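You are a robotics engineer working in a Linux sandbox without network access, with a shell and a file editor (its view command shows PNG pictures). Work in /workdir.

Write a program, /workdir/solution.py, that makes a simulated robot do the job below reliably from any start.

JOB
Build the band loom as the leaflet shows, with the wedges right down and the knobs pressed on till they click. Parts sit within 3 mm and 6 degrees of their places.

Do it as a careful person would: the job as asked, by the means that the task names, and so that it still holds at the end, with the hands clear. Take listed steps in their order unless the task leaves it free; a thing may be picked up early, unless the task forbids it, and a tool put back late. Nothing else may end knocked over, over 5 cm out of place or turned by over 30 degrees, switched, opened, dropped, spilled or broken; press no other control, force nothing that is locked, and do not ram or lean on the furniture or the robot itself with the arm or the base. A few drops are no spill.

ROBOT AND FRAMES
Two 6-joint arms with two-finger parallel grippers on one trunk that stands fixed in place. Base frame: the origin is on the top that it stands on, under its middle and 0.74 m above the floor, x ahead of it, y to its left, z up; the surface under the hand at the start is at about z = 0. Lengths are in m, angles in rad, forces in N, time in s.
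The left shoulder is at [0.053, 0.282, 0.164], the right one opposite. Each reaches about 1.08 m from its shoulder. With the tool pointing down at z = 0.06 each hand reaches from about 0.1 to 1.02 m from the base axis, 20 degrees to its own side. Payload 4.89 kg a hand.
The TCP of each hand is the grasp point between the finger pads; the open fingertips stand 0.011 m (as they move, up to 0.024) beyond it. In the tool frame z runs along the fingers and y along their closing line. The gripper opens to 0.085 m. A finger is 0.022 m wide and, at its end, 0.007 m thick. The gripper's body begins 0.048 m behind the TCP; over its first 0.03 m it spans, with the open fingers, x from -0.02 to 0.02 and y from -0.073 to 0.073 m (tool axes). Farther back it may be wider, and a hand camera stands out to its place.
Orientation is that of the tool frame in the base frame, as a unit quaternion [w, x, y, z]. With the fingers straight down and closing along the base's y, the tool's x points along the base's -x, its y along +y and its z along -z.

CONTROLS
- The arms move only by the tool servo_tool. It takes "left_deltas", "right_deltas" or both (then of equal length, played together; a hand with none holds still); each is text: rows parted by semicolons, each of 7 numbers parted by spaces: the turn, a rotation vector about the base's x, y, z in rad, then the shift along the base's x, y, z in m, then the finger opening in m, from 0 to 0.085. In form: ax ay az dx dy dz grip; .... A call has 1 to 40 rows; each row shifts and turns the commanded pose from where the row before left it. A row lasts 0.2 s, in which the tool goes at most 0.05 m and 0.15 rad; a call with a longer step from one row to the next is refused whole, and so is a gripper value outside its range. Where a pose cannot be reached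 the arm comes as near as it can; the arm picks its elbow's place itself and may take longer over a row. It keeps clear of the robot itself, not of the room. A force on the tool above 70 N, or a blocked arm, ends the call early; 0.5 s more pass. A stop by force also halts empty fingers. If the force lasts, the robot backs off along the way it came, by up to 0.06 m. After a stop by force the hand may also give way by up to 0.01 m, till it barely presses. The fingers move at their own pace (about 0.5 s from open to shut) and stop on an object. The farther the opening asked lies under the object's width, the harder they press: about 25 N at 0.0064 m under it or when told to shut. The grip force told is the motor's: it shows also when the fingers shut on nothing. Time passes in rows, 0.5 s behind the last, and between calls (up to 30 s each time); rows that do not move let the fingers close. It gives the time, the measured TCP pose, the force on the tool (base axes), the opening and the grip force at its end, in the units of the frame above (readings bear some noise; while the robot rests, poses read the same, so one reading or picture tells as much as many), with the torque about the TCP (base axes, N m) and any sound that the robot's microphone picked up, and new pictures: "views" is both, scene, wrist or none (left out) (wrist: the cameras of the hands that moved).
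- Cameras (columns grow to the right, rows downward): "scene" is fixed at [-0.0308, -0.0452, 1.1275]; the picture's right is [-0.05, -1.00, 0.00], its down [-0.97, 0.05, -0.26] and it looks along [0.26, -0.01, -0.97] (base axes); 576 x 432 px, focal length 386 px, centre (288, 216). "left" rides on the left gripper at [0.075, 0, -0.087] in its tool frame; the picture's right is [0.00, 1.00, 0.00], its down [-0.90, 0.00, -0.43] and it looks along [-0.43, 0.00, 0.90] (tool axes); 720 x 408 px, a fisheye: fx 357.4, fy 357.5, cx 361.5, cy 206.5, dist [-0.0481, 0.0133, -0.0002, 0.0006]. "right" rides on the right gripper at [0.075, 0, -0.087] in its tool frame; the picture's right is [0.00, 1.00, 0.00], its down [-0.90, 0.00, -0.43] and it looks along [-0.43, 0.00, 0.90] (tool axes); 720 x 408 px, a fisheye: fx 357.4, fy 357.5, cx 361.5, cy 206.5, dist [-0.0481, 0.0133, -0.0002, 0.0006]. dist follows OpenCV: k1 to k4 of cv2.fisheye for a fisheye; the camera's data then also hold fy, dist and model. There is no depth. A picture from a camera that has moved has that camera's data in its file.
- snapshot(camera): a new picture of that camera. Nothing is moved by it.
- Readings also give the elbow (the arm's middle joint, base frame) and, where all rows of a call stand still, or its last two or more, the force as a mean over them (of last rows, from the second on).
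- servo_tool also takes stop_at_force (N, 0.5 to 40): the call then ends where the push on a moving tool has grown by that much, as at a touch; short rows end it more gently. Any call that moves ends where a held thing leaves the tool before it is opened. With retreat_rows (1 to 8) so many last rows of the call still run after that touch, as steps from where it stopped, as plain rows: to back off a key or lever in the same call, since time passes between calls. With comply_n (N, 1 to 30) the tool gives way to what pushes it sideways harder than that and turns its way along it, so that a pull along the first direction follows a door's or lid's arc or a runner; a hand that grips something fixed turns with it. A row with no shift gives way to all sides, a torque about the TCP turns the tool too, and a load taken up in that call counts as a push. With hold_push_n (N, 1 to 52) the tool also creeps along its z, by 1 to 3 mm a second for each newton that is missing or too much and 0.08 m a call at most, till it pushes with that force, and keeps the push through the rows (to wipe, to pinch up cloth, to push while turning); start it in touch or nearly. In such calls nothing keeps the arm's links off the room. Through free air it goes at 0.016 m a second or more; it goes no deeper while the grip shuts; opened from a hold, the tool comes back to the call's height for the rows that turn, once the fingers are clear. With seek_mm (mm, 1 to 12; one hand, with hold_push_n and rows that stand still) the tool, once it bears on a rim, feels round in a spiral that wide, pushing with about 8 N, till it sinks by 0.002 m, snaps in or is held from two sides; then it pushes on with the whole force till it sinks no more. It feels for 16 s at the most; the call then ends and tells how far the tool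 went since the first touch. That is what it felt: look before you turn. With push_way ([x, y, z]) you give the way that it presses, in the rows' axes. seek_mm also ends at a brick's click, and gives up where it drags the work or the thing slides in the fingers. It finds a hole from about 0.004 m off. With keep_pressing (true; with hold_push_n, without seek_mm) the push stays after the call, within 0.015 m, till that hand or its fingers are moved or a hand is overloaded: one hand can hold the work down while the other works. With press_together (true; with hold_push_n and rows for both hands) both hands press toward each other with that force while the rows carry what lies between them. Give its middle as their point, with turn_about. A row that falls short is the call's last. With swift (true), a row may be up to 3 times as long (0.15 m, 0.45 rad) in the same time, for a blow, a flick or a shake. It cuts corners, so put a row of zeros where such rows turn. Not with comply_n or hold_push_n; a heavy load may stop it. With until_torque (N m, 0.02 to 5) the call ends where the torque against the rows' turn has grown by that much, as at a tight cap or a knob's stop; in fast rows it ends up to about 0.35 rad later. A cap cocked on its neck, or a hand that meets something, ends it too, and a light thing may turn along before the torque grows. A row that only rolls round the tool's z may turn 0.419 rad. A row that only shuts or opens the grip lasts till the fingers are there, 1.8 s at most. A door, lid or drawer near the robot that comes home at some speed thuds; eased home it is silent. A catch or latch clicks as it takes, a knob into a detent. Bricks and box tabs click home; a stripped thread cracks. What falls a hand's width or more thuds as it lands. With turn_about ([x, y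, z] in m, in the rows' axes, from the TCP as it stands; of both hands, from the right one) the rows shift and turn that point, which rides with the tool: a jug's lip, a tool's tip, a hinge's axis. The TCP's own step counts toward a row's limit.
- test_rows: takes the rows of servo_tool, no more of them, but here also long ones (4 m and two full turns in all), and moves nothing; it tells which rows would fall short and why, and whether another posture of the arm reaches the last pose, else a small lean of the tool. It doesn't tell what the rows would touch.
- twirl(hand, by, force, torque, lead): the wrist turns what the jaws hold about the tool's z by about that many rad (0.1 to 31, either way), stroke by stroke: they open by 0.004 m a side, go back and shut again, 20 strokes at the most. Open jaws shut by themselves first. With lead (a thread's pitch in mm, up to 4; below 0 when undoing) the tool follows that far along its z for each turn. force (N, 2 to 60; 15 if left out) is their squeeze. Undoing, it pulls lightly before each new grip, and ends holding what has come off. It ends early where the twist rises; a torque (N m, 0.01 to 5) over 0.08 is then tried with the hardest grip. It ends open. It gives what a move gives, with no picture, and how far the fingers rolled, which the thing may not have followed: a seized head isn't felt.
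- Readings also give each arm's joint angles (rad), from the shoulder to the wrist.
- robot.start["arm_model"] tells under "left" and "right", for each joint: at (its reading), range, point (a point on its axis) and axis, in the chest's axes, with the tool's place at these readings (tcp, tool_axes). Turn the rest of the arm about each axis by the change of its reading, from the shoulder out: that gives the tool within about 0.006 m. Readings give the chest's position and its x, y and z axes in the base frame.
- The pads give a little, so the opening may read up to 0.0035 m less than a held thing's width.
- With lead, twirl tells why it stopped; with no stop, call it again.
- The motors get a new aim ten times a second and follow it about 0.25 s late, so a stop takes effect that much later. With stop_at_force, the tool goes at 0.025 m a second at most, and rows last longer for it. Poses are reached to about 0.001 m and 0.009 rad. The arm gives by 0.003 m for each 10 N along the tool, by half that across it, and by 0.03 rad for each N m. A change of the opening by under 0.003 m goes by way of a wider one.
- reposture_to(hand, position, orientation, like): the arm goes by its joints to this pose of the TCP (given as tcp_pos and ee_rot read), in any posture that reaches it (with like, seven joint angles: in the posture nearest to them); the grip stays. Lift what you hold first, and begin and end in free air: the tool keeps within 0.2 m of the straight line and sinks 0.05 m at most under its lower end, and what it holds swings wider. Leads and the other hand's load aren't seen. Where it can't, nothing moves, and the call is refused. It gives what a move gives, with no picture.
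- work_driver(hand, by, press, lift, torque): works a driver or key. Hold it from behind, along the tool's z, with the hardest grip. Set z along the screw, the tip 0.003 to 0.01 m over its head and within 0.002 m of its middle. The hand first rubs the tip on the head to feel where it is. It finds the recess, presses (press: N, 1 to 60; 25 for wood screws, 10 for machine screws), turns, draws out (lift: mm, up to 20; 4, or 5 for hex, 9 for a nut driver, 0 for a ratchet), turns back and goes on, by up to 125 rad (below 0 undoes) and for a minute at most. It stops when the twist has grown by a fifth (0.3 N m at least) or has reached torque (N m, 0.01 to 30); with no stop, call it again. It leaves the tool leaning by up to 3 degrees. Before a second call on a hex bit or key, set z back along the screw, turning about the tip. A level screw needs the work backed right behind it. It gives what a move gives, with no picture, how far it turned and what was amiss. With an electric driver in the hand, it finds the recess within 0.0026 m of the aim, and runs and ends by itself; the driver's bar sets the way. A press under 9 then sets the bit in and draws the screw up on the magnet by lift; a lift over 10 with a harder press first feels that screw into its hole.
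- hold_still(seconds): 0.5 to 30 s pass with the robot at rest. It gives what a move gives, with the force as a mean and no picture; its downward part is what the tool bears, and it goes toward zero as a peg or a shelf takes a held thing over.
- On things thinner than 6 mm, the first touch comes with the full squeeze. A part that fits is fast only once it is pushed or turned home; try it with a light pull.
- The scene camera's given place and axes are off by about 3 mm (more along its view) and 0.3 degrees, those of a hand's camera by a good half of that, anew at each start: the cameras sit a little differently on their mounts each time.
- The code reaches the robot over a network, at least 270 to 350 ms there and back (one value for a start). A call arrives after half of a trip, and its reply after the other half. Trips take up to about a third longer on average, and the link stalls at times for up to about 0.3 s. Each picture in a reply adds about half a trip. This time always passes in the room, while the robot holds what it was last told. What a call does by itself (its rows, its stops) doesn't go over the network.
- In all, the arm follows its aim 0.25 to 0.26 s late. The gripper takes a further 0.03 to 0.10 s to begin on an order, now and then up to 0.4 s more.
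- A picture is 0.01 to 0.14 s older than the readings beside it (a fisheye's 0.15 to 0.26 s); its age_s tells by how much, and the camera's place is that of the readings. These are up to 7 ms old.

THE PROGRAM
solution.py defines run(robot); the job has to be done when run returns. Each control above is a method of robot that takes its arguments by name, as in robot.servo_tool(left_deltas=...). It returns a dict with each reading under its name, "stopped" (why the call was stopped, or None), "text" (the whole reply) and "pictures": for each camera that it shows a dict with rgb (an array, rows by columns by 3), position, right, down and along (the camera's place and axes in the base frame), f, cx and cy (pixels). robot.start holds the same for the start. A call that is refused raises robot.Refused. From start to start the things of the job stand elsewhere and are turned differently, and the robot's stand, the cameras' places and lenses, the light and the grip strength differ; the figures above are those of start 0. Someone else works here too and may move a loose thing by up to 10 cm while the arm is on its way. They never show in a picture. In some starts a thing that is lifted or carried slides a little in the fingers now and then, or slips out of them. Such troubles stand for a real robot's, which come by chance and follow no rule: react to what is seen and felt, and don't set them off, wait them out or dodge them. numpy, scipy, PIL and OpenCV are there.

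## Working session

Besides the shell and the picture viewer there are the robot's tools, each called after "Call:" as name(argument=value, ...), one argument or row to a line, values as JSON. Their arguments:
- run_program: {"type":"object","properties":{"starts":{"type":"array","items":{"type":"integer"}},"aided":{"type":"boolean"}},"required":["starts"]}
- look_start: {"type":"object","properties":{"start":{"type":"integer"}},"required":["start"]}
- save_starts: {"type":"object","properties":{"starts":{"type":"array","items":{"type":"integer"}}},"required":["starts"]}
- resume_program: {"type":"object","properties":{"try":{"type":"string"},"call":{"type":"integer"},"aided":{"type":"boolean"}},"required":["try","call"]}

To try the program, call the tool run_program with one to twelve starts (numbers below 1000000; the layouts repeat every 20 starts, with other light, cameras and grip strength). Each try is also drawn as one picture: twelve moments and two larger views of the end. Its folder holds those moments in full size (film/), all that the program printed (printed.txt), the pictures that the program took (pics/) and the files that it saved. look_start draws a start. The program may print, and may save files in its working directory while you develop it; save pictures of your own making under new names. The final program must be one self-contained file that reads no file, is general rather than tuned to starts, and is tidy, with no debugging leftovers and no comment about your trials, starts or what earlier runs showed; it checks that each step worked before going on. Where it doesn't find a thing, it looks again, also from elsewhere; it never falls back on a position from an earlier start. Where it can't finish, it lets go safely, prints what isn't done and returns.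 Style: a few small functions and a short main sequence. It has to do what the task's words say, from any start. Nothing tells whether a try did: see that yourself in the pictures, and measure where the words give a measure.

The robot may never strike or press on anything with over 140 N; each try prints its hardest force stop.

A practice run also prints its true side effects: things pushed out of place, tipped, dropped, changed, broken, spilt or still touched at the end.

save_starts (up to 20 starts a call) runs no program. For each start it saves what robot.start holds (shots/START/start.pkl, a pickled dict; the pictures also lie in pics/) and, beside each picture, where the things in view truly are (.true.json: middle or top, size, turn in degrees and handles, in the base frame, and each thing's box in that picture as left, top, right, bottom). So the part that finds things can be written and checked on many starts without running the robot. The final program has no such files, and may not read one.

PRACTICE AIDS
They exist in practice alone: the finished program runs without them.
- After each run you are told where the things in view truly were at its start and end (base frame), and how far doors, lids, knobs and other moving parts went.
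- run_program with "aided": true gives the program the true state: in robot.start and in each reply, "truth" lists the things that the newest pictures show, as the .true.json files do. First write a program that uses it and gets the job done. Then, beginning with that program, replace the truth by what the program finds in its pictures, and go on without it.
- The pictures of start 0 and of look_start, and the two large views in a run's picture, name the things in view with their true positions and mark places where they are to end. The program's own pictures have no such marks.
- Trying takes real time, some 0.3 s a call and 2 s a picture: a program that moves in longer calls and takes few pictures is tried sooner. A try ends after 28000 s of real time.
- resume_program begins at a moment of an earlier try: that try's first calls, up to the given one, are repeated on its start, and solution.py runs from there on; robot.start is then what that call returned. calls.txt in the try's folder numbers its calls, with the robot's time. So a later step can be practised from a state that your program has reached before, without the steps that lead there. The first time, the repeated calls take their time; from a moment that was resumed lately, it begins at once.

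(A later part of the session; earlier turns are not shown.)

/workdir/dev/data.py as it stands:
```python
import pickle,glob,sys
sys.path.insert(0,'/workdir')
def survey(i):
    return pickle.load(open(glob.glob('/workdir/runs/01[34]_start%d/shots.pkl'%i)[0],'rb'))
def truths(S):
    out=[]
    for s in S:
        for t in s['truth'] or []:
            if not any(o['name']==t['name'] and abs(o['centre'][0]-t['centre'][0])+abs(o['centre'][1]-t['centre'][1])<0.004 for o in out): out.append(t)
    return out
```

```bash
cd /workdir; cat src/f_reach.py src/g_plan.py
```

```text
# ---------------------------------------------------------------- where a hand can go

HANDS, OTHER = {'left': 1, 'right': -1}, {'left': 'right', 'right': 'left'}
HOVER = 0.05  # how far over a grasp the hand comes and leaves
CELL, CORNER, CELLS = 2 * MM, np.array([-0.2, -1.1]), (550, 1000)  # the grid of height maps
FLOOR = np.dstack([*np.indices(CELLS) * CELL + CORNER[:, None, None], np.zeros(CELLS)]).astype(np.float32)
MARGINS, HEADROOM = np.array([[0, 4, 8, 16], [-5, 4, 8, 16]]) * MM
HAND_BALLS = np.array([[0, 0, -160], [60, 0, -100], [0, 40, -60], [0, -40, -60], [0, 20, 0], [0, -20, 0]]) * MM
BALL = np.array([[0, 0, -50], [40, 0, -30], [-40, 0, -30], [0, 40, -30], [0, -40, -30]]) * MM
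HOUSING = np.array([(out, 82 * np.sin(turn), -82 * np.cos(turn)) for out in (100, 140, 180)
                    for turn in np.linspace(-0.8, 0.8, 5)]) * MM  # the underside of the shoulder, from its middle


def parked(hand):
    """Where a hand waits; its arm then stands out to the side little more than its foot does."""
    return pose(0.42, 0.34 * HANDS[hand], 0.35) @ DOWN


def links_of(hand, tools):
    """For tool poses: points along the arm (3 foot, 5 upper arm, 5 forearm, 2 wrist, 6 hand), the yaw that
    the tool has within the wrist's range, and the joints' slack (below 0 out of reach, from 1 on at ease)."""
    wrist = tools[:, :3, 3] - 0.242 * tools[:, :3, 2]
    foot = np.array([0.06, 0.42 * HANDS[hand], 0.164]) + 0 * wrist
    x, y, _ = (wrist - foot).T
    turn = np.arctan2(y, x) + HANDS[hand] * np.arcsin(0.134 / np.maximum(np.hypot(x, y), 0.134))
    ahead = np.c_[np.cos(turn), np.sin(turn), 0 * turn]
    inward = HANDS[hand] * np.cross(ahead, UP)
    axis = unit(np.cross(tools[:, :3, 2], np.cross(UP, ahead)))
    hinge = wrist - 0.1 * axis - 0.134 * inward
    span = norm(hinge - foot, axis=1)
    rise = np.arctan2((hinge - foot) @ UP, ((hinge - foot) * ahead).sum(1))
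    rise += np.arccos(np.clip((0.425 ** 2 + span ** 2 - 0.392 ** 2) / (2 * 0.425 * span), -1, 1))
    elbow = foot + 0.425 * (np.cos(rise)[:, None] * ahead + np.sin(rise)[:, None] * UP)
    roll = np.arccos(np.clip(-(tools[:, :3, 0] * axis).sum(1), -1, 1))
    slack = np.min([np.hypot(x, y) - 0.16, span - 0.18, 0.79 - span, (2.95 - roll) / 5], 0) / 0.08
    points = [*np.linspace(foot - 0.14 * UP, foot, 3), *np.linspace(foot, elbow, 5) + 0.138 * inward,
              *np.linspace(elbow, hinge, 5), wrist - 0.1 * axis, wrist, *apply(tools, HAND_BALLS).swapaxes(0, 1)]
    return np.stack(points, 1), turn + wrapped(np.arctan2(-tools[:, 1, 0], -tools[:, 0, 0]) - turn), slack


def gap(points, others):
    """The least distance between two sets of points, for each row of them."""
    squares = (points ** 2).sum(-1)[..., None] - 2 * points @ others.swapaxes(-1, -2)
    return np.sqrt(np.abs(squares + (others ** 2).sum(-1)[..., None, :]).min((-1, -2)))


def ease(hand, tools, terrain):
    """The slack of the joints and of the arm's distance to itself, the parked arm, the pole, wall and terrain."""
    points, _, slack = links_of(hand, tools)
    inward = unit(points[:, 3] - points[:, 2])
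    housing = points[:, 2:3] + HOUSING @ np.stack([inward, np.cross(UP, inward), UP + 0 * inward], 1)
    housing[..., 2] += housing[..., 0] < 0.13  # nothing tall stands between the feet
    distances = [gap(points[:, 14:], points[:, :7]) - 0.125,
                 gap(points[:, 6:], links_of(OTHER[hand], parked(OTHER[hand])[None])[0]) - 0.14,
                 norm(points[..., :2], axis=-1).min(1) - 0.08,
                 2 * (points[:, 3:, 1].min(1) - terrain.wall - 0.065),
                 -terrain.lifts(points[:, 11:15, None] + BALL)[..., -1].max(1),
                 -5 * terrain.lifts(housing)[:, 1]]
    return np.minimum(slack, np.min(distances, 0) / 0.05)


def cells_of(points):
    return np.clip(((points[..., :2] - CORNER) / CELL).astype(np.int32), 0, np.int32(CELLS) - 1)


def heights_of(solids):
    heights = np.zeros(CELLS, np.float32)
    corners = [apply(T, lattice(*box, 1)) for shape, T in solids for box in shape.boxes]
    for points in sorted(corners, key=lambda points: points[:, 2].max()):
        cv2.fillConvexPoly(heights, cv2.convexHull(cells_of(points)[:, ::-1].copy()), points[:, 2].max())
    return heights


def grown(heights, margin):
    size = 2 * round(margin / CELL) + 1
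    return cv2.dilate(heights, cv2.getStructuringElement(cv2.MORPH_ELLIPSE, (size, size)))


def bare_table(views):
    """For each cell, whether any view shows the bare table there."""
    pixels = [view.project(FLOOR) for view in views]
    return np.any([sample(view.colours[TABLE], at) * view.shows(at) > 0.4 for view, at in zip(views, pixels)], 0)


def light_steps(views, axis):
    """For each cell, how much lighter the floor looks just beyond it along the axis than just before it."""
    total, count = np.zeros((2, *CELLS), np.float32)
    for view in views:
        pixels = view.project(FLOOR)
        shown, light = view.shows(pixels), sample(view.image, pixels)
        both = np.roll(shown, -3, axis) & np.roll(shown, 3, axis)
        steps = np.roll(light, -3, axis) - np.roll(light, 3, axis)
        total += np.clip(np.median([steps[..., 0], steps[..., 2], 0 * total], 0), -0.15, 0.15) * both  # in red and blue
        count += both
    return total / np.maximum(count, min(len(views), 2))


def find_wall(views):
    """The y of the wall on the right: the step from the table to its light paint, all along what is in view."""
    x, y = FLOOR[:, 0, 0], FLOOR[0, :, 1]
    steps = -light_steps(views, 1)[(x > 0.2) & (x < 0.68)] * (y < -0.49)
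    steps = steps.sum(0) / np.maximum(np.count_nonzero(steps, 0), 80)
    return y[steps >= 0.9 * steps.max()].max() + 5 * MM


def leaflet_heights(views, wall):
    """A height map of the two leaflets, which slope up from the longest steps from table to paper."""
    rise = light_steps(views, 0) * (FLOOR[..., 1] > wall) * (FLOOR[..., 1] < 0.89)
    edge = lattice((0, -0.21, 0), (0, 0.21, 0), 10 * MM)
    starts = lattice((0.42, -0.5, 0, -0.3, 0, 0), (0.6, 0.9, 0, 0.3, 0, 0), [5 * MM, 0.05, 1, 0.025, 1, 1])
    heights = np.zeros(CELLS, np.float32)

    def score(numbers):
        points = apply(poses(numbers), edge)
        return rise[tuple(cells_of(points).T)].sum(0) / np.maximum((points[..., 1] < 0.89).sum(1), len(edge) / 2)

    for _ in range(2):
        best = pose(*climb(score, starts[np.argsort(-score(starts))[:5]], np.array([3 * MM, 0.03, 0, 0.015, 0, 0]))[0])
        behind, aside, _ = np.moveaxis(apply(inv(best), FLOOR), -1, 0)
        heights[:] = np.maximum(heights, np.minimum((behind + 5 * MM) * 1.45, 0.27) * (np.abs(aside) < 0.25))
        starts = starts[np.abs(starts[:, 1] - best[1, 3]) > 0.4]
    return heights


class Terrain:
    """Height maps of the ground and the solids on it, grown by each of the margins, and the wall's y."""

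    def __init__(self, ground, solids, wall=-np.inf):
        self.wall = wall
        heights = np.maximum(ground, heights_of(solids))
        layers = np.dstack([grown(heights, margin) for margin in MARGINS]).reshape(-1, len(MARGINS))
        self.layers = np.maximum(layers + (layers > 0) * HEADROOM, 0).astype(np.float32)

    def lifts(self, points):
        """For each set of points, how far it must rise to clear the terrain by each margin."""
        cells = cells_of(points)
        return (self.layers.take(cells[..., 0] * CELLS[1] + cells[..., 1], 0) - points[..., 2:]).max(-2)


def strain(hand, tools, opening, terrain):
    """What it costs to have the hand at each pose: lean, reach and nearness to things; inf where it can't."""
    costs = np.full(len(tools), np.inf)
    lean, tilt = np.arccos(np.clip(-tools[:, 2, 2], -1, 1)), np.abs(tools[:, 2, 1])
    some = np.flatnonzero((lean < 62 * DEG) & (tilt < 0.75))
    slack = np.minimum(ease(hand, tools[some], terrain), ease(hand, raised(tools[some], HOVER), terrain))
    some, slack = some[slack > 0], slack[slack > 0]
    near = terrain.lifts(apply(tools[some], hand_hull(opening))) > 0
    across = np.maximum(-HANDS[hand] * tools[some, 1, 3], 0)
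    total = 2 * lean[some] + 5 * tilt[some] + 2 * np.maximum(1 - slack, 0) + 3 * across + near @ [0, 3, 1, 0.5]
    costs[some] = np.where(near[:, 0], np.inf, total)
    return costs


def route(hand, start, goal, hull, terrain, load):
    """Tool poses from the start to the goal: up, along a bent line just over the terrain, and down.
    With a load (its shape) it goes round things rather than over them, and with a side closely so."""
    keep_low, margin = load is not None, -2 if load is SIDE else -1
    ends = np.array([start, goal])
    first, last = np.c_[ends[:, :3, 3], links_of(hand, ends)[1],
                        Rotation.from_matrix((ends @ DOWN)[:, :3, :3]).as_euler('ZYX')[:, 1:]]

    def paths(bends, count, window=3):
        share = np.linspace(0, 1, count)[:, None]
        numbers = first + share * (last - first) + np.zeros((len(bends), 1, 1))
        numbers[..., :4] += np.sin(np.pi * share * [1, 2]) @ bends.reshape(-1, 2, 4)
        tools = poses(numbers) @ DOWN
        points = apply(tools, hull)
        lift = np.maximum(terrain.lifts(points)[..., margin], 8 * MM - points[..., 2].min(-1))
        height = tools[..., 2, 3] + maximum_filter1d(np.maximum(lift, 0), window)
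        tools[..., 2, 3] = np.minimum(np.maximum.accumulate(height, 1),
                                      np.maximum.accumulate(height[:, ::-1], 1)[:, ::-1])
        slack = np.minimum(ease(hand, tools.reshape(-1, 4, 4), terrain).reshape(height.shape),
                           (norm(points[..., :2], axis=-1).min(-1) - 0.035) / 0.02)
        return tools, slack, norm(np.diff(numbers, axis=1) * [1, 1, 1, 0.1, 0, 0], axis=-1).sum(1)

    def score(bends):
        tools, slack, length = paths(bends, 24)
        return 20 * np.minimum(slack - 0.15, 0).mean(1) - length - (30 if keep_low else 1) * tools[..., 2, 3].mean(1)

    bend = np.zeros((1, 8))
    if keep_low or paths(bend, 40)[1].min() < 0:
        spread = np.array([0.05, 0.05, 0.01, 0.3, 0.02, 0.02, 0, 0.2])
        starts = RANDOM.normal(size=(120, 8)) * spread * np.linspace(0, 2, 120)[:, None]
        bend = climb(score, starts[np.argsort(-score(starts))[:3]], spread / 2, rounds=6, tries=16)[:1]
    stride = 3 if keep_low else 5
    tools, slack, _ = paths(bend, stride * int(paths(bend, 24)[2][0] / (stride * 0.007) + 1) + 1, 2 * stride + 1)
    if slack.min() < min(0, *slack[0, [0, -1]]) - 0.3:
        raise OutOfReach(f'no way was found for the {hand} arm')
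    return [*tools[0, ::stride], goal]


# ---------------------------------------------------------------- how the parts are held and where they belong

Grasp = namedtuple('Grasp', 'tool width opening')
Plan = namedtuple('Plan', 'cost hand grasp source_turn target_turn')


def grasps(tips, width, opening, leans=(0, 20, -20), yaw=0, roll=0):
    """Grasps in a part's frame, with the fingertips at tips (mm; one or more values for each axis),
    leaning (degrees) about their closing line."""
    frames = [pose(*np.multiply(tip, MM), yaw * DEG, 0, roll * DEG) @ pose(pitch=lean * DEG)
              for tip in itertools.product(*map(np.atleast_1d, tips)) for lean in leans]
    return [Grasp(frame @ flip @ DOWN @ pose(z=-finger_tip(width * MM)), width * MM, opening * MM)
            for frame in frames for flip in HALF_TURNS]


GRASPS = {
    BASE: grasps(((-88, 88), (-34, 34), 16), 30, 46, [0]),
    SIDE: grasps((0, 0, 40), 14, 36),
    WEDGE: grasps((0, 0, 61), 8, 28, [0]) + grasps((0, 0, 66), 8, 28, (20, -20, 45, -45)),
    BEAM: grasps((0, 0, -7), 22, 36, [0]) + grasps((0, 0, -5), 22, 36, (20, -20)),
    KNOB: grasps((3, 0, -5), 39, 51, [0]) + grasps((-1.3, 0, -7.8), 39, 51, [-45]) + grasps((5, 0, 0), 39, 53, [-90]),
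    HEDDLE: grasps((0, 0, 67), 12, 32),
    SHUTTLE: grasps((0, 0, 14), 11, 22, (0, 20, -20, 40, -40))}
SPARES = {  # to fetch a part from where there is no room for those
    SIDE: grasps(((-32, 32, -75, 75), 0, 48), 14, 24, (0, 25, -25)),
    WEDGE: grasps((-3, 0, (14, 40, 66)), 8, 18, (90, 65, 115)),
    BEAM: grasps(((-45, 0, 45), 0, -3), 22, 31, (0, 30, -30)) + grasps(((-78, 78), 0, -6), 12, 22, [0]),
    KNOB: grasps((0, 0, 0), 39, 46, (-20, -65)),
    HEDDLE: grasps(((-35, 0, 35), 0, 72), 12, 22, (0, 30, -30)),
    SHUTTLE: grasps(((-45, 45), 0, 14), 11, 20, (0, 30, -30))}
TOPPLED = {  # near an end, to pass it to the other hand
    SIDE: grasps(((-45, 45, -75, 75), 2, 33), 66, 80, roll=90),
    WEDGE: grasps((0, -2.5, (32, 41)), 18, 28, [90], 90) + grasps((0, 1, 36), 18, 28, (70, 110), 90),
    HEDDLE: grasps(((-77, 77), 3, 15), 30, 42, roll=90),
    SHUTTLE: grasps(((-45, 45, -73, 73), 3, 13.3), 26, 38, roll=90)}
PRESSES = [grasp._replace(tool=pose(yaw=yaw * DEG) @ grasp.tool) for yaw in range(0, 360, 40)  # with shut fingers
           for grasp in grasps((0, 0, 0), 0, 0, [0])[:1] + grasps((-9.5, 0, 5.5), 0, 0, [30])]
HANDLES = {KNOB: grasps((12, 0, -3), 39, 49, [0]) + grasps((6, 0, -7), 39, 49, (-25, -45)),  # to slide a part by
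           HEDDLE: GRASPS[HEDDLE], SHUTTLE: GRASPS[SHUTTLE]}
PINCHES = {y: grasps((84.5, y * 67.5, 44), 30, 58, [0], 90) for y in (-1, 1)}  # of a knob against its side
TURNS = {BASE: HALF_TURNS[:1], BEAM: HALF_TURNS[:1],  # the turns that leave a shape the same
         KNOB: np.array([flip @ pose(roll=roll * DEG) for flip in HALF_TURNS for roll in range(0, 360, 20)])}


def turns_of(shape):
    return TURNS.get(shape, HALF_TURNS)


class Place:
    """Where a part belongs in the base's frame (mm, degrees), how far out and up from there it begins to go
    in (entry) and is looked at before (hover), and after what lead a part that slides on has caught."""

    def __init__(self, shape, x, y, z, yaw, entry, hover, lead=0):
        self.shape, self.home, self.lead = shape, pose(x * MM, y * MM, z * MM, yaw * DEG), lead * MM
        self.entry, self.hover = (pose(np.sign(x) * out * MM, 0, up * MM) @ self.home for out, up in (entry, hover))
        self.way = unit(self.home[:3, 3] - self.entry[:3, 3])
        self.overshoot = (1 if shape is KNOB else 3) * MM


STEPS = [[Place(SIDE, x, 0, 0, 90, (41.5, 0), (56, 8), 14) for x in (-72.6, 72.6)],
         [Place(WEDGE, x, y, 10, 90, (0, 25), (6, 34)) for x in (-84, 84) for y in (-34, 34)],
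         [Place(BEAM, 0, y, 52, 0, (0, 26), (0, 35)) for y in (-92, 92)],
         [Place(KNOB, 92.7, y, 52, 0, (20, 0), (30, 0), 9) for y in (-92, 92)],
         [Place(HEDDLE, 0, 0, 40, 0, (0, 31), (0, 39))],
         [Place(SHUTTLE, 0, -62, 47.6, 0, (0, 24), (0, 32))]]
SITE = Shape(block(-144, 144, -114, 114, 0, 66))  # the room that the building takes


@lru_cache
def loom_with(places):
    """The shape of the base with parts in those places."""
    parts = [(BASE, pose())] + [(place.shape, place.home) for place in places]
    firm = BASE, SIDE, WEDGE
    return joined([part for part in parts if part[0] in firm], [part for part in parts if part[0] not in firm])


def grasp_costs(choices, turns, places, terrain):
    """The strain by place, hand, grasp and turn."""
    turned = (places[:, None] @ turns).reshape(-1, 4, 4)
    costs = [[strain(hand, turned @ grasp.tool, grasp.opening, terrain) for grasp in choices] for hand in HANDS]
    return np.reshape(costs, (2, len(choices), len(places), len(turns))).transpose(2, 0, 1, 3)


def costs_at(shape, choices, places, terrain):
    """The strain by place, hand and grasp, with the shape turned as suits best."""
    return grasp_costs(choices, turns_of(shape), places, terrain).min(-1)


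@lru_cache
def meets_loom(place):
    """By grasp and turn, whether the hand at the place would meet the parts of the steps before."""
    base, earlier = pose(0.3), itertools.takewhile(lambda step: place not in step, STEPS)
    terrain = Terrain(0, [(BASE, base)] + [(other.shape, base @ other.home) for step in earlier for other in step])
    homes = base @ place.home @ turns_of(place.shape)
    return np.array([terrain.lifts(apply(homes @ grasp.tool, hand_hull(grasp.opening)))[:, 0] > -2 * MM
                     for grasp in GRASPS[place.shape]])


def costs_into(place, bases, terrain):
    """The strain of setting a part in the place, by the base's pose, hand and grasp."""
    choices = GRASPS[place.shape], turns_of(place.shape)
    costs = np.maximum(*(grasp_costs(*choices, bases @ T, terrain) for T in (place.hover, place.home)))
    return np.where(meets_loom(place), np.inf, costs).min(-1)


def plan_move(shape, source, targets, terrain, choices=None, hands=HANDS):
    """The best of the hands and grasps to take the shape from the source through the targets."""
    turns, choices = turns_of(shape), choices or GRASPS[shape]
    costs = grasp_costs(choices, turns, np.array([source, *targets]), terrain)
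    plans = []
    for (h, hand), (g, grasp) in itertools.product(enumerate(HANDS), enumerate(choices)):
        first, last = (links_of(hand, T @ turns @ grasp.tool)[1] for T in (source, targets[-1]))
        total = costs[0, h, g][:, None] + costs[1:, h, g].max(0) + 0.5 * np.abs(first[:, None] - last)
        a, b = np.unravel_index(total.argmin(), total.shape)
        plans.append(Plan(total[a, b], hand, grasp, turns[a], turns[b]))
    return min((plan for plan in plans if plan.hand in hands), key=lambda plan: plan.cost)


def overlaps(shape, T, other, places, margin=8 * MM):
    """For each of the other's places, whether the shape at T stands within the margin of it."""
    points = apply(inv(places) @ T, shape.outline)
    points[..., 2] = other.middle[2]
    return inside(points, np.array([[other.low, other.high]]), margin).any(-1)


def free_spot(shape, choices, first, onward, near, terrain):
    """A spot on the table near a point that suits the costs (by hand and grasp) of the first pick, made
    with one of the choices, and of the onward move."""
    numbers = RANDOM.uniform([0.1, -0.8, 0, -np.pi, 0, 0], [0.52, 0.6, 0, np.pi, 0, 0], (15000, 6))
    numbers[:, [2, 4, 5]] = RANDOM.choice(STANDS[shape], len(numbers))
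    spots = poses(numbers)
    crowded = terrain.lifts(apply(spots, shape.outline) * [1, 1, 0]) > 0
    costs = 8 * norm(spots[:, :2, 3] - near[:2], axis=1) + crowded @ [100, 100, 5, 2]
    some = np.union1d(*(np.argsort(costs + RANDOM.uniform(0, luck, len(costs)))[:250] for luck in (3, 60)))
    down, up = (costs_at(shape, these, spots[some], terrain) for these in (choices, GRASPS[shape]))
    costs = (costs[some] + (first + down).min((1, 2)) + np.minimum((up + onward).min((1, 2)), 20)
             + np.minimum(up, 10).mean((1, 2)))
    if costs.min() > 100:
        raise Trouble(f'there is no way to move the {NAMES[shape]}')
    return spots[some[costs.argmin()]]


def best_slide(shape, T, terrain):
    """The shift along the table, with nothing in its way, after which the shape is easiest to grip."""
    shifts = lattice((-0.06, -0.06, 0), (0.06, 0.06, 0), 0.02)
    shifts = shifts[norm(shifts, axis=1) > 0.03]
    ways = apply(T, shape.outline) + np.linspace(0.2 * shifts, shifts, 5, axis=1)[:, :, None]
    slides = poses(np.c_[shifts, 0 * shifts])
    costs = costs_at(shape, GRASPS[shape] + SPARES[shape] + TOPPLED.get(shape, []), slides @ T, terrain).min((1, 2))
    blocked = (terrain.lifts(ways) > 0).mean(1) @ [200, 4, 2, 1]
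    return slides[np.argmin(np.minimum(costs, 20) + blocked + 20 * norm(shifts, axis=1))]


def drag_path(start, sites, count=8):
    """The base's poses on the straight way to each of the sites."""
    ends = np.array([[*T[:3, 3], heading(start) + wrapped(heading(T) - heading(start)), 0, 0] for T in [start, *sites]])
    return poses(np.linspace(ends[0], ends[1:], count, axis=1))


def room_costs(base, sites, loose, terrain):
    """For each site, what it costs to drag the base there and to clear the way and the room."""
    swept, shifts = drag_path(base, sites)[:, 1:], np.abs(sites - base)[:, :2]
    dragged = shifts.max((1, 2)) > 1e-6
    costs = 1.5 * dragged + 15 * norm(shifts[..., 3], axis=1) + 1.7 * norm(shifts[..., 0], axis=1)
    costs += (terrain.lifts(apply(sites, SITE.outline[::2]) * [1, 1, 0]) > 0) @ [100, 20, 2, 1]
    costs += 100 * (terrain.lifts(apply(swept, BASE.outline[::3]) * [1, 1, 0])[..., 1] > 0).any(1)
    for shape, T in loose:
        in_way = overlaps(shape, T, BASE, swept).any(1) & dragged
        costs += np.maximum(in_way * (4 if shape is SIDE else 2), overlaps(shape, T, SITE, sites))
    return costs


def work_costs(sites, sources, terrain):
    """For each site, the strain of all the steps there."""
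    costs = [grasp_costs(pinches, TURNS[BASE], sites, terrain).min((1, 2, 3)) for pinches in PINCHES.values()]
    for step in STEPS:
        shape = step[0].shape
        first = costs_at(shape, GRASPS[shape], np.array([T for kind, T in sources if kind is shape]), terrain).min(0)
        first = np.minimum(first, 8) + 8 * np.isinf(first).all(1, keepdims=True)  # with a new grip, or hand
        costs += [(costs_into(place, sites, terrain) + (shape is not KNOB) * first).min((1, 2)) for place in step]
    return 0.5 * np.minimum(costs, 100).sum(0)


def choose_site(base, loose, sources, terrain):
    """Where the base is best built on: near where it is, with room and reach for every step and few of
    the loose things in the way. The terrain holds neither them nor the base."""
    def score(numbers):
        return -room_costs(base, poses(numbers), loose, terrain) - work_costs(poses(numbers), sources, terrain)

    spread = np.array([0.06, 0.09, 0, 0.9, 0, 0])
    numbers = [*base[:3, 3], heading(base), 0, 0] + RANDOM.normal(size=(4000, 6)) * spread * (np.arange(4000) > 0)[:, None]
    costs = room_costs(base, poses(numbers), loose, terrain)
    numbers = numbers[np.union1d(np.argsort(costs + RANDOM.uniform(0, 20, len(costs)))[:160], 0)]
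    return pose(*climb(score, numbers[np.argsort(-score(numbers))[:4]], spread / 6, rounds=3, tries=10)[0])
```

```bash
cd /workdir; cat src/h_arm.py; cat dev/t_tumble.py; cat dev/hooks.py; cat dev/mkd.sh
```

```text
# ---------------------------------------------------------------- moving an arm

STILL = [np.zeros(6)]


class Arm:
    """One arm with its readings, the pose that it was last sent to (aim), its camera and what it holds."""

    def __init__(self, robot, hand):
        self.robot, self.hand = robot, hand
        self.correction, self.opening = np.eye(4), 0.085
        self.held = self.grasp = self.offset = self.first_offset = self.source = None
        self.read(robot.start)
        self.aim, self.mount = self.tool, inv(self.tool) @ camera_pose(robot.start['pictures'][hand])

    def read(self, reply):
        self.tool = pose(*reply[self.hand + '_tcp_pos'])
        self.tool[:3, :3] = Rotation.from_quat(np.roll(reply[self.hand + '_ee_rot'], -1)).as_matrix()
        self.width = reply[self.hand + '_width']

    def is_at(self, goal, distance, angle):
        error = twist_between(self.tool, goal)
        return norm(error[3:]) < distance and norm(error[:3]) < angle

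    def send(self, twists, **options):
        """Plays the rows, and checks that what was held is still in the hand."""
        rows = '; '.join(' '.join(f'{number:.6f}' for number in [*twist, self.opening]) for twist in twists)
        reply = self.robot.servo_tool(**{self.hand + '_deltas': rows}, **options)
        self.read(reply)
        self.aim = reduce(moved, twists, self.aim)
        if reply['stopped'] or not self.is_at(self.aim, 4 * MM, 1.5 * DEG):
            self.aim = self.tool
        if self.held:
            self.held.pose = self.tool @ self.offset
            if self.width < self.grasp.width - 5 * MM:
                thing, self.held = self.held, None
                raise Trouble(f'the {NAMES[thing.shape]} slipped out of the hand')
        return reply

    def twists(self, path, step):
        """Rows along the path, of at most the step in length."""
        rows = []
        for a, b in zip([self.aim, *path], path):
            twist = twist_between(a, b)
            count = int(max(norm(twist[3:]) / step, norm(twist[:3]) / 0.14)) + 1
            rows += [twist / count] * count
        return rows

    def follow(self, path, step=0.04):
        rows = self.twists(path, step) + STILL * 2
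        for first in range(0, len(rows), 38):
            stopped = self.send(rows[first:first + 38])['stopped']
            if stopped:
                raise Trouble(f'the {self.hand} arm was stopped: {stopped}')
        if not self.is_at(path[-1], 8 * MM, 3 * DEG):
            raise OutOfReach(f'the {self.hand} arm fell short')
        self.aim = moved(self.aim, 0.4 * twist_between(self.aim, self.tool))

    def bring(self, T):
        """Brings the held thing to a pose close by."""
        self.follow([T @ inv(self.offset)], 0.01)

    def push(self, shift, step, force=6):
        """Shifts the tool till it meets the force; gives the distance that was left."""
        goal = pose(*shift) @ self.aim
        self.send(self.twists([goal], max(step, norm(shift) / 39)), stop_at_force=force)
        return (goal[:3, 3] - self.tool[:3, 3]) @ unit(shift)

    def wiggle(self, shift):
        """Presses the held thing lightly down and, shifted lengthwise, swings its one end and then the other."""
        frame = pose(*self.held.pose[:3, 3], heading(self.held.pose))
        swing = np.interp(np.arange(18), [-1, 3.5, 12.5, 17], [0, 1, -1, 0]) * 1.4 * DEG
        path = [frame @ pose(shift + end, yaw=turn) @ pose(-end) @ inv(frame) @ self.aim
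                for end in (-72 * MM, 72 * MM) for turn in swing]
        self.send(self.twists(path + [self.aim], 0.01), hold_push_n=4, push_way=[0, 0, -1])
        self.aim = self.tool

    def hold(self, thing):
        """Notes how the gripped thing sits: the fingers have centred it, the rest is as the tool came."""
        x, _, z, _ = (inv(self.tool) @ thing.pose @ self.grasp.tool)[:, 3]
        self.held, self.source = thing, thing.pose
        self.offset = self.first_offset = pose(x, 0, z) @ inv(self.grasp.tool)

    def grip(self, opening):
        self.opening = opening
        return self.send(STILL)

    def release(self, away=UP):
        """Lets go and draws clear."""
        opening, self.held, self.grasp = self.grasp.opening, None, None
        self.grip(opening)
        self.follow([pose(*HOVER * away) @ self.tool], 0.02)

    def view(self):
        picture = self.robot.snapshot(camera=self.hand)['pictures'][self.hand]
        return View(picture, self.hand, self.tool, self.width, self.correction)


from viz import *
import time
C=pickle.load(open('/workdir/dev/cases.pkl','rb')); _D={}
def load(c,n=None):
    D=_D.setdefault(c['dir'],None) or Dump(c['dir']); _D[c['dir']]=D
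    V=[D.view(k) for k in c['views'][:n]]; others=[(SH[n],T) for n,T in c['others']]; vol=Volume(V)
    for s,T in others: vol.erase(s,T)
    return SH[c['name']],V,others,vol
def case(i): return next(c for c in C if c['id']==i)
HARD=['28:110:58','28:110:385','28:119:354','28:101:353','28:103:232']
if __name__=='__main__':
    ims=[]; R={}
    for i in HARD:
        c=case(i); sh,V,others,vol=load(c); t=time.time()
        n=np.c_[np.zeros((20000,3)),Rotation.random(20000,RANDOM).as_euler('ZYX')]; n[:,:3]=c['centre']-apply(poses(n),sh.middle[None])[:,0]+RANDOM.normal(size=(20000,3))*0.002
        n=distinct(n[np.argsort(-vol.match(sh,poses(n)))],sh,15*MM,40)
        F=[fit(sh,T,V,others,freedom_of([6]*3,[4]*3,lever=T[:3,3]-apply(T,sh.middle[None])[0])) for T in poses(n)]
        F=sorted(F,key=lambda f:-f.quality)[:5]; F=[fit(sh,f.pose,V,others,freedom_of([2]*3,[2]*3)) for f in F]; f=max(F,key=lambda f:f.quality); R[i]=f.pose
        cand=vol.proposals(sh,None,8)
        print(i,c['name'],'q %.2f n %d/%d'%(f.quality,f.count,len(sh.edges)),'match %.2f'%vol.match(sh,f.pose[None])[0],'err',((apply(f.pose,sh.middle[None])[0]-c['centre'])*1000).round(),'up',f.pose[2,:3].round(2),'| decoys',vol.match(sh,cand).round(2),(norm(apply(cand,sh.middle[None])[:,0]-c['centre'],axis=1)*1000).round())
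        ims+=[draw(v,[(sh,f.pose)]+others,[0],1,(400,300)) for v in V]
    save(ims,3); pickle.dump(R,open('/workdir/dev/refs.pkl','wb'))


# ======================= development hooks
import pickle as _pk, time as _tm, sys as _sys, traceback as _tb
_LOG = open('log.txt', 'w'); _VIEWS = []; _FITS = []; _ST = dict(truth=None, calls=0, t=0)
def _log(*a): __import__('builtins').print('[%d]' % _ST['calls'], *a, file=_LOG, flush=True)
def _r(v, k=1000, d=1): return ' '.join(('%.' + str(d) + 'f') % (x * k) for x in np.ravel(v))
_TN = {BASE: 'loom base', SIDE: 'loom side', WEDGE: 'loom wedge', BEAM: 'loom beam', KNOB: 'beam knob', HEDDLE: 'heddle', SHUTTLE: 'stick shuttle', RACK: 'wedge holder', CRADLE: 'beam holder'}
def _nm(shape): return NAMES.get(shape, 'kit' if shape is FULL_RACK else 'loom')
def _terr(shape, T, views):
    if shape not in NAMES: shape = RACK if shape is FULL_RACK else BASE
    c = apply(T, shape.middle[None])[0]
    L = [np.array(t['centre']) for v in views for t in (v.truth or []) if t['name'] == _TN[shape]]
    if not L: return ''
    return 'err ' + _r(c - min(L, key=lambda p: norm(p - c)), d=0)
class _Robot:
    def __init__(s, r): s.r = r; s.start = r.start; s.Refused = r.Refused
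    def __getattr__(s, n):
        def f(**k):
            d = getattr(s.r, n)(**k); _ST['calls'] += 1
            if d.get('pictures'): _ST['truth'] = d.get('truth')
            if 't' in d: _ST['t'] = d['t']; _ST['last'] = d
            extra = [l[:110] for l in d.get('text', '').split('\n') if l.startswith('heard') or 'reach' in l]
            if d.get('stopped') or extra: _log('      !', str(d.get('stopped'))[:60], extra)
            return d
        return f
_view = Arm.view
def _v(s):
    v = _view(s); v.truth = _ST['truth']; v.index = len(_VIEWS); v.hand = s.hand
    _VIEWS.append(dict(pic={k: x for k, x in v.picture.items() if k != 'rgb'}, tool=v.tool, opening=v.opening, hand=s.hand, truth=v.truth, call=_ST['calls']))
    return v
Arm.view = _v
_fit = fit
def fit(shape, T, views, others, freedom):
    f = _fit(shape, T, views, others, freedom); who = _sys._getframe(1).f_code.co_name
    if who in ('refit', 'look_in_hand', 'loom_frame'):
        up = _sys._getframe(2).f_code.co_name if who == 'refit' else 'hand' if who == 'look_in_hand' else 'notch'
        d = twist_between(T, f.pose); m = apply(f.pose, shape.middle[None]) - apply(T, shape.middle[None])
        _log('    fit#%d %s %s v%s q%.2f n%d d %s / %s' % (len(_FITS), up[:6], _nm(shape), ','.join(str(v.index) for v in views), f.quality, f.count, _r(m @ T[:3, :3]), _r(d[:3] @ T[:3, :3], 1 / DEG)), _terr(shape, f.pose, views))
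        _FITS.append(dict(who=up, shape=_nm(shape), places=[sum(STEPS, []).index(t.place) for t in _ST['bench'].mounted()], T=T, views=[v.index for v in views], cams=[v.camera for v in views], others=[(NAMES[s], P) for s, P in others], freedom=freedom, result=tuple(f)))
    return f
def _wrap(obj, name, before=None, after=None):
    f = obj[name] if isinstance(obj, dict) else getattr(obj, name)
    def g(*a, **k):
        if before: _log(before(*a, **k))
        r = f(*a, **k)
        if after: _log(after(r, *a, **k))
        return r
    g.__name__ = name
    obj.__setitem__(name, g) if isinstance(obj, dict) else setattr(obj, name, g)
_G = globals()
_wrap(_G, 'search', after=lambda r, s, vol, *a: '  search %s q%.2f n%d at %s %s' % (_nm(s), r.quality, r.count, _r(r.pose[:3, 3], d=0), _terr(s, r.pose, vol.views)))
_wrap(_G, 'calibrate', after=lambda r, T, v: 'calibrate %s %s' % (['%s | %s' % (_r(twist_between(np.eye(4), c)[:3]), _r(c[:3, 3])) for c in r[1].values()], _terr(BASE, r[0], sum(v.values(), []))))
_wrap(_G, 'choose_site', after=lambda r, base, *a: 'site %s %d' % (_r((r - base)[:2, 3], d=0), wrapped(heading(r) - heading(base)) / DEG))
_wrap(_G, 'pick', before=lambda b, t, p: 'PICK %s %s at %s lean %d cost %.1f t=%d cpu=%d' % (NAMES[t.shape], p.hand, _r(t.pose[:3, 3], d=0), np.arccos(np.clip(-(t.pose @ p.source_turn @ p.grasp.tool)[2, 2], -1, 1)) / DEG, p.cost, _ST['t'], _tm.process_time()))
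_wrap(_G, 'stand_up', before=lambda b, t, *a: 'STAND UP ' + NAMES[t.shape])
_wrap(_G, 'nudge', before=lambda b, t: 'NUDGE %s at %s' % (NAMES[t.shape], _r(t.pose[:3, 3], d=0)), after=lambda r, b, t: '  nudged to ' + _r(t.pose[:3, 3], d=0))
_wrap(_G, 'set_down', before=lambda b, T, *a: '  set down at ' + _r(T[:3, 3], d=0))
_wrap(_G, 'put_aside', before=lambda b, t: 'ASIDE ' + NAMES[t.shape])
_wrap(_G, 'insert', before=lambda b, p, t: '  insert %s' % _r(p.home[:3, 3], d=0))
_wrap(_G, 'inspect', before=lambda b: 'INSPECT')
_wrap(_G, 'click_knob', before=lambda b, k: 'CLICK')
_wrap(_G, 'catches', after=lambda r, *a: '    catches %s' % r)
_wrap(_G, 'find_wall', after=lambda r, *a: 'wall %.3f' % r)
_print = print
def print(*a, **k):
    _log('SAY', *a)
    if not str(a[0]).startswith('Trouble'): _print(str(a[0])[:60])
_isin = Bench.seat
def _ii(b, t, p, *a):
    d = deviation(t.shape, t.pose, b.base.pose @ p.home); r = _isin(b, t, p, *a)
    if norm(d[0]) < 0.03: _log('  seat %s %s %s / %.1f' % (NAMES[t.shape], r, _r(d[0]), d[1] / DEG))
    return r
Bench.seat = _ii
_wrap(_G, 'centre', before=lambda b, t: 'CENTRE %s %.1f' % (NAMES[t.shape], t.shift * 1000))
_bi = Bench.__init__
def _b(s, r): _ST['bench'] = s; _bi(s, r)
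Bench.__init__ = _b
_wrap(Arm, 'push', after=lambda r, s, sh, *a: '    push %.0f left %.1f f %s' % (norm(sh) * 1000, r * 1000, _r(_ST['last'][s.hand + '_ft_force'], 1)))
_wrap(Arm, 'wiggle', after=lambda r, s, sh: '    wiggle %.1f -> z %.1f f %s' % (sh * 1000, s.held.pose[2, 3] * 1000, _r(_ST['last'][s.hand + '_ft_force'], 1)))
_wrap(Arm, 'grip', after=lambda r, s, o: '    grip %.0f -> %.1f' % (o * 1000, s.width * 1000))
_wrap(Arm, 'bring', after=lambda r, s, g: '    bring %s' % _r(twist_between(s.held.pose, g)))
_mg = Bench.map_ground
def _m(s, vol):
    _mg(s, vol); h = np.maximum(np.maximum(s.fixed, s.clutter), heights_of(s.solids()))
    cv2.imwrite('ground.png', (np.sqrt(np.clip(h / 0.27, 0, 1)) * 255).astype(np.uint8)[::-1, ::-1])
Bench.map_ground = _m
_run = run
def run(robot):
    try: _run(_Robot(robot))
    except Exception: _log('CRASH', _tb.format_exc()); print('CRASH')
    _log('END t=%d cpu=%d' % (_ST['t'], _tm.process_time()))
    _pk.dump(dict(views=_VIEWS, fits=_FITS), open('dump.pkl', 'wb'))
MAX_TROUBLES = 4

# ---- practice drops: DROPS = {shape name: (nth carry, share of the path, knock)}; chosen by the start's layout
DROPS = {}
_CNT = {}
_travel = Bench.travel
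def _tv(b, goal):
    arm = b.arm
    if not (arm.held and DROPS and _sys._getframe(1).f_code.co_name == 'mount'): return _travel(b, goal)
    n = NAMES[arm.held.shape]; _CNT[n] = _CNT.get(n, 0) + 1
    if n not in DROPS or _CNT[n] != DROPS[n][0]: return _travel(b, goal)
    rng = np.random.default_rng(int(abs(_ST['t']) * 1000) % 100000)
    share = DROPS[n][1] or rng.uniform(0.25, 1.0); f0 = arm.follow
    def f1(path, step=0.04):
        del arm.follow
        k = max(1, min(len(path) - 1, int(share * len(path)))); rows = arm.twists(path[:k], step)
        while len(rows) > 30: arm.send(rows[:30]); rows = rows[30:]
        more = arm.twists(path[:k + 1], step)[-1:] if False else rows[-1:]
        txt = '; '.join(' '.join('%.6f' % v for v in [*r, o]) for r, o in [(r, 0) for r in rows] + [(more[0] * 0.5, arm.grasp.width + 0.012)] + [(more[0] * 0.2, arm.grasp.width + 0.012)] * 2)
        arm.read(arm.robot.servo_tool(**{arm.hand + '_deltas': txt})); arm.aim = arm.tool
        arm.held.pose = arm.tool @ arm.offset; _log('DROP', n, 'share %.2f at' % share, _r(arm.held.pose[:3, 3], d=0)); arm.held = None
        raise Trouble('the %s was dropped for practice' % n)
    arm.follow = f1
    return _travel(b, goal)
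Bench.travel = _tv
#!/bin/bash
# like mk.sh, with practice drops
cd /workdir; bash dev/mk.sh; echo "MAX_TROUBLES = 16; DROPS = ${1:-dict(side=(1, None), wedge=(2, None), beam=(1, None), knob=(1, None), heddle=(1, None), shuttle=(1, None))\}}" | sed 's/}$//' >> solution.py; python3 -m py_compile solution.py; tail -1 solution.py
```

```bash
cd /workdir; cat dev/bench_drop.py; cat dev/viz.py | head -50; cat dev/build.sh dev/mk.sh; cat dev/brief.py
```

```text
"""collects look_again view sets after drops -> /workdir/dev/cases.pkl"""
from viz import *
import re
TN={BASE:'loom base',SIDE:'loom side',WEDGE:'loom wedge',BEAM:'loom beam',KNOB:'beam knob',HEDDLE:'heddle',SHUTTLE:'stick shuttle',RACK:'wedge holder',CRADLE:'beam holder'}
def cases(run,start):
    d=rundir(run,start); D=Dump(d); L=open(d+'/log.txt').read().split('\n'); out=[]; last=None
    for k,l in enumerate(L):
        m=re.match(r'\[(\d+)\] (DROP (\w+) share \S+ at (\S+) (\S+) (\S+)|SAY Trouble: the (\w+) slipped)',l)
        if not m: continue
        call=int(m.group(1)); name=m.group(3) or m.group(7); ks=[j for j,v in enumerate(D.V) if v['call']>call][:3]
        if len(ks)<3: continue
        # others: from the first fit on these views, or the next fit
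        f=next((f for f in D.F if max(f['views'])>=ks[0]),None); g=[f for f in D.F if max(f['views'])<ks[0] and f['who']=='take'][-1]
        others=list(g['others'])
        at=np.mean([D.V[j]['pic']['position']+0.28*np.array(D.V[j]['pic']['along']) for j in ks],0)
        T=[np.array(t['centre']) for j in ks for t in D.V[j]['truth'] or [] if t['name']==TN[SH[name]]]
        O=[apply(P,SH[n].middle[None])[0] for n,P in others if n==name]
        T=[c for c in T if all(norm(c-o)>0.012 for o in O)]
        if not T: continue
        out.append(dict(id='%d:%d:%d'%(run,start,call),name=name,dir=d,views=ks,others=others,at=at,centre=min(T,key=lambda c:norm(c-at))))
    return out
if __name__=='__main__':
    C=pickle.load(open('/workdir/dev/cases.pkl','rb')) if os.path.exists('/workdir/dev/cases.pkl') else []
    for d in sorted(glob.glob('/workdir/runs/%03d_*'%int(sys.argv[1]))):
        for c in cases(int(sys.argv[1]),int(d.split('start')[1])):
            if c['id'] not in [o['id'] for o in C]: C.append(c); print(c['id'],c['name'],(c['centre']*1000).round(),'%.0f'%(norm((c['centre']-c['at'])[:2])*1000))
    pickle.dump(C,open('/workdir/dev/cases.pkl','wb'))
import sys,pickle,glob; sys.path[:0]=['/workdir','/workdir/dev']
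from loom import *
from mont import mont
from data import *
import loom
def truth_pose(t):
    n=t['name']; c=np.array(t['centre']); y=t['yaw']*DEG
    M={'loom base':(BASE,0),'loom side':(SIDE,90),'loom wedge':(WEDGE,90),'loom beam':(BEAM,90),'beam knob':(KNOB,0),'heddle':(HEDDLE,0),'stick shuttle':(SHUTTLE,0),'wedge holder':(RACK,90),'beam holder':(CRADLE,90)}
    if n not in M: return None
    s,o=M[n]; y+=o*DEG
    if s is BEAM and np.cos(y)>0: y+=np.pi
    if s is RACK and np.cos(y)<0: y+=np.pi
    T=pose(*c,y,pitch=np.pi/2 if s is KNOB else 0)@pose(*-s.middle)
    if s in (BASE,SIDE,RACK,CRADLE): T[2,3]=0
    return s,T
def view_of(s,corr=np.eye(4)): return View(s['pic'],s['hand'],s['T'],s.get('width',0.085),corr)
def draw(view,things,which=None,zoom=2,crop=None):
    im=cv2.resize(view.picture['rgb'],None,fx=zoom,fy=zoom,interpolation=cv2.INTER_CUBIC); allp=[]
    for k,(s,T) in enumerate(things):
        if which is not None and k not in which: continue
        P,_=visible_edges(s,T,view,things[:k]+things[k+1:])
        px=(view.project(P)+0.5)*zoom-0.5; allp.append(px)
        for p in px: cv2.circle(im,(int(p[0]*8),int(p[1]*8)),6,(0,255,0),-1,cv2.LINE_AA,3)
    if crop and allp and len(np.vstack(allp)):
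        a=np.vstack(allp); c=(a.min(0)+a.max(0))/2; w,h=crop
        x=int(np.clip(c[0]-w/2,0,im.shape[1]-w)); y=int(np.clip(c[1]-h/2,0,im.shape[0]-h)); im=im[y:y+h,x:x+w]
    elif crop: im=im[:crop[1],:crop[0]]
    return im
NAME={id(getattr(loom,n)):n for n in 'BASE SIDE WEDGE BEAM KNOB HEDDLE SHUTTLE RACK CRADLE'.split()}
def load(run):
    S=pickle.load(open(glob.glob('/workdir/runs/%03d_*'%run)[0]+'/shots.pkl','rb'))
    for s in S:
        if 'T' not in s:
            s['T']=np.eye(4); s['T'][:3,:3]=s['R']; s['T'][:3,3]=s['p']
    return S
import json,os
from PIL import Image
def rundir(run,start=None): return glob.glob('/workdir/runs/%03d_start%s'%(run,'*' if start is None else start))[0]
class Dump:
    def __init__(s,d):
        s.d=d; D=pickle.load(open(d+'/dump.pkl','rb')); s.V=D['views']; s.F=D['fits']
        s.files=[f for f in sorted(glob.glob(d+'/pics/*.png'),key=lambda f:int(os.path.basename(f).split('_')[0])) if not os.path.basename(f).startswith('000')]
        s.corr={}
        for f in s.F:
            for k,c in zip(f['views'],f['cams']): s.corr[s.V[k]['hand']]=inv(camera_pose(s.V[k]['pic']))@c
    def view(s,k):
        v=s.V[k]; p=dict(v['pic'],rgb=np.array(Image.open(s.files[k]).convert('RGB')))
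        w=View(p,v['hand'],v['tool'],v['opening'],s.corr.get(v['hand'],np.eye(4))); w.truth=v['truth']; w.hand=v['hand']; return w
    def fit(s,k):
        f=s.F[k]; return (loom_with(tuple(sum(STEPS,[])[i] for i in f['places'])) if f['shape']=='loom' else SH[f['shape']]),f['T'],[s.view(i) for i in f['views']],[(SH[n],T) for n,T in f['others']],f['freedom']
#!/bin/bash
cd /workdir; cat src/[a-z]_*.py > loom.py
#!/bin/bash
cd /workdir; bash dev/build.sh; cat loom.py dev/hooks.py > solution.py; python3 -m py_compile solution.py
"""condensed log: brief.py RUN:START [from call] [to call]"""
import sys,re,glob
run,start=sys.argv[1].split(':'); lo=int(sys.argv[2]) if len(sys.argv)>2 else 0; hi=int(sys.argv[3]) if len(sys.argv)>3 else 9999
out=[]
for l in open('/workdir/runs/%03d_start%s/log.txt'%(int(run),start)):
    m=re.match(r'\[(\d+)\]\s+(.*)',l)
    if not m: out.append(l.strip()); continue
    c,t=int(m.group(1)),m.group(2)
    if not lo<=c<=hi: continue
    if t.startswith('PICK'): w=t.split(); out.append('%s%s%s'%(w[2][0].upper(),w[1][:2],'' if w[8]=='0' else '/'+w[8]))
    elif t.startswith('search') and c>50: w=t.split(); out.append('(%s %s @%s e%s)'%(w[1][:2],[x for x in w if x.startswith('q')][0],','.join(w[w.index('at')+1:w.index('at')+4]),','.join(w[w.index('err')+1:]) if 'err' in w else '?'))
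    elif t.startswith('SAY'): out.append('[%d]%s\n'%(c,t[4:].replace('Trouble: the ','!').replace('Trouble: ','!')) if 'practice' not in t else '')
    elif t.startswith('DROP'): out.append('\n[%d]%s'%(c,t))
    elif t.startswith(('STAND','NUDGE','ASIDE','CLICK','INSPECT','CENTRE')): out.append(t.split()[0].lower())
    elif t.startswith(('CRASH','END','site')): out.append(t)
print(' '.join(out))
```

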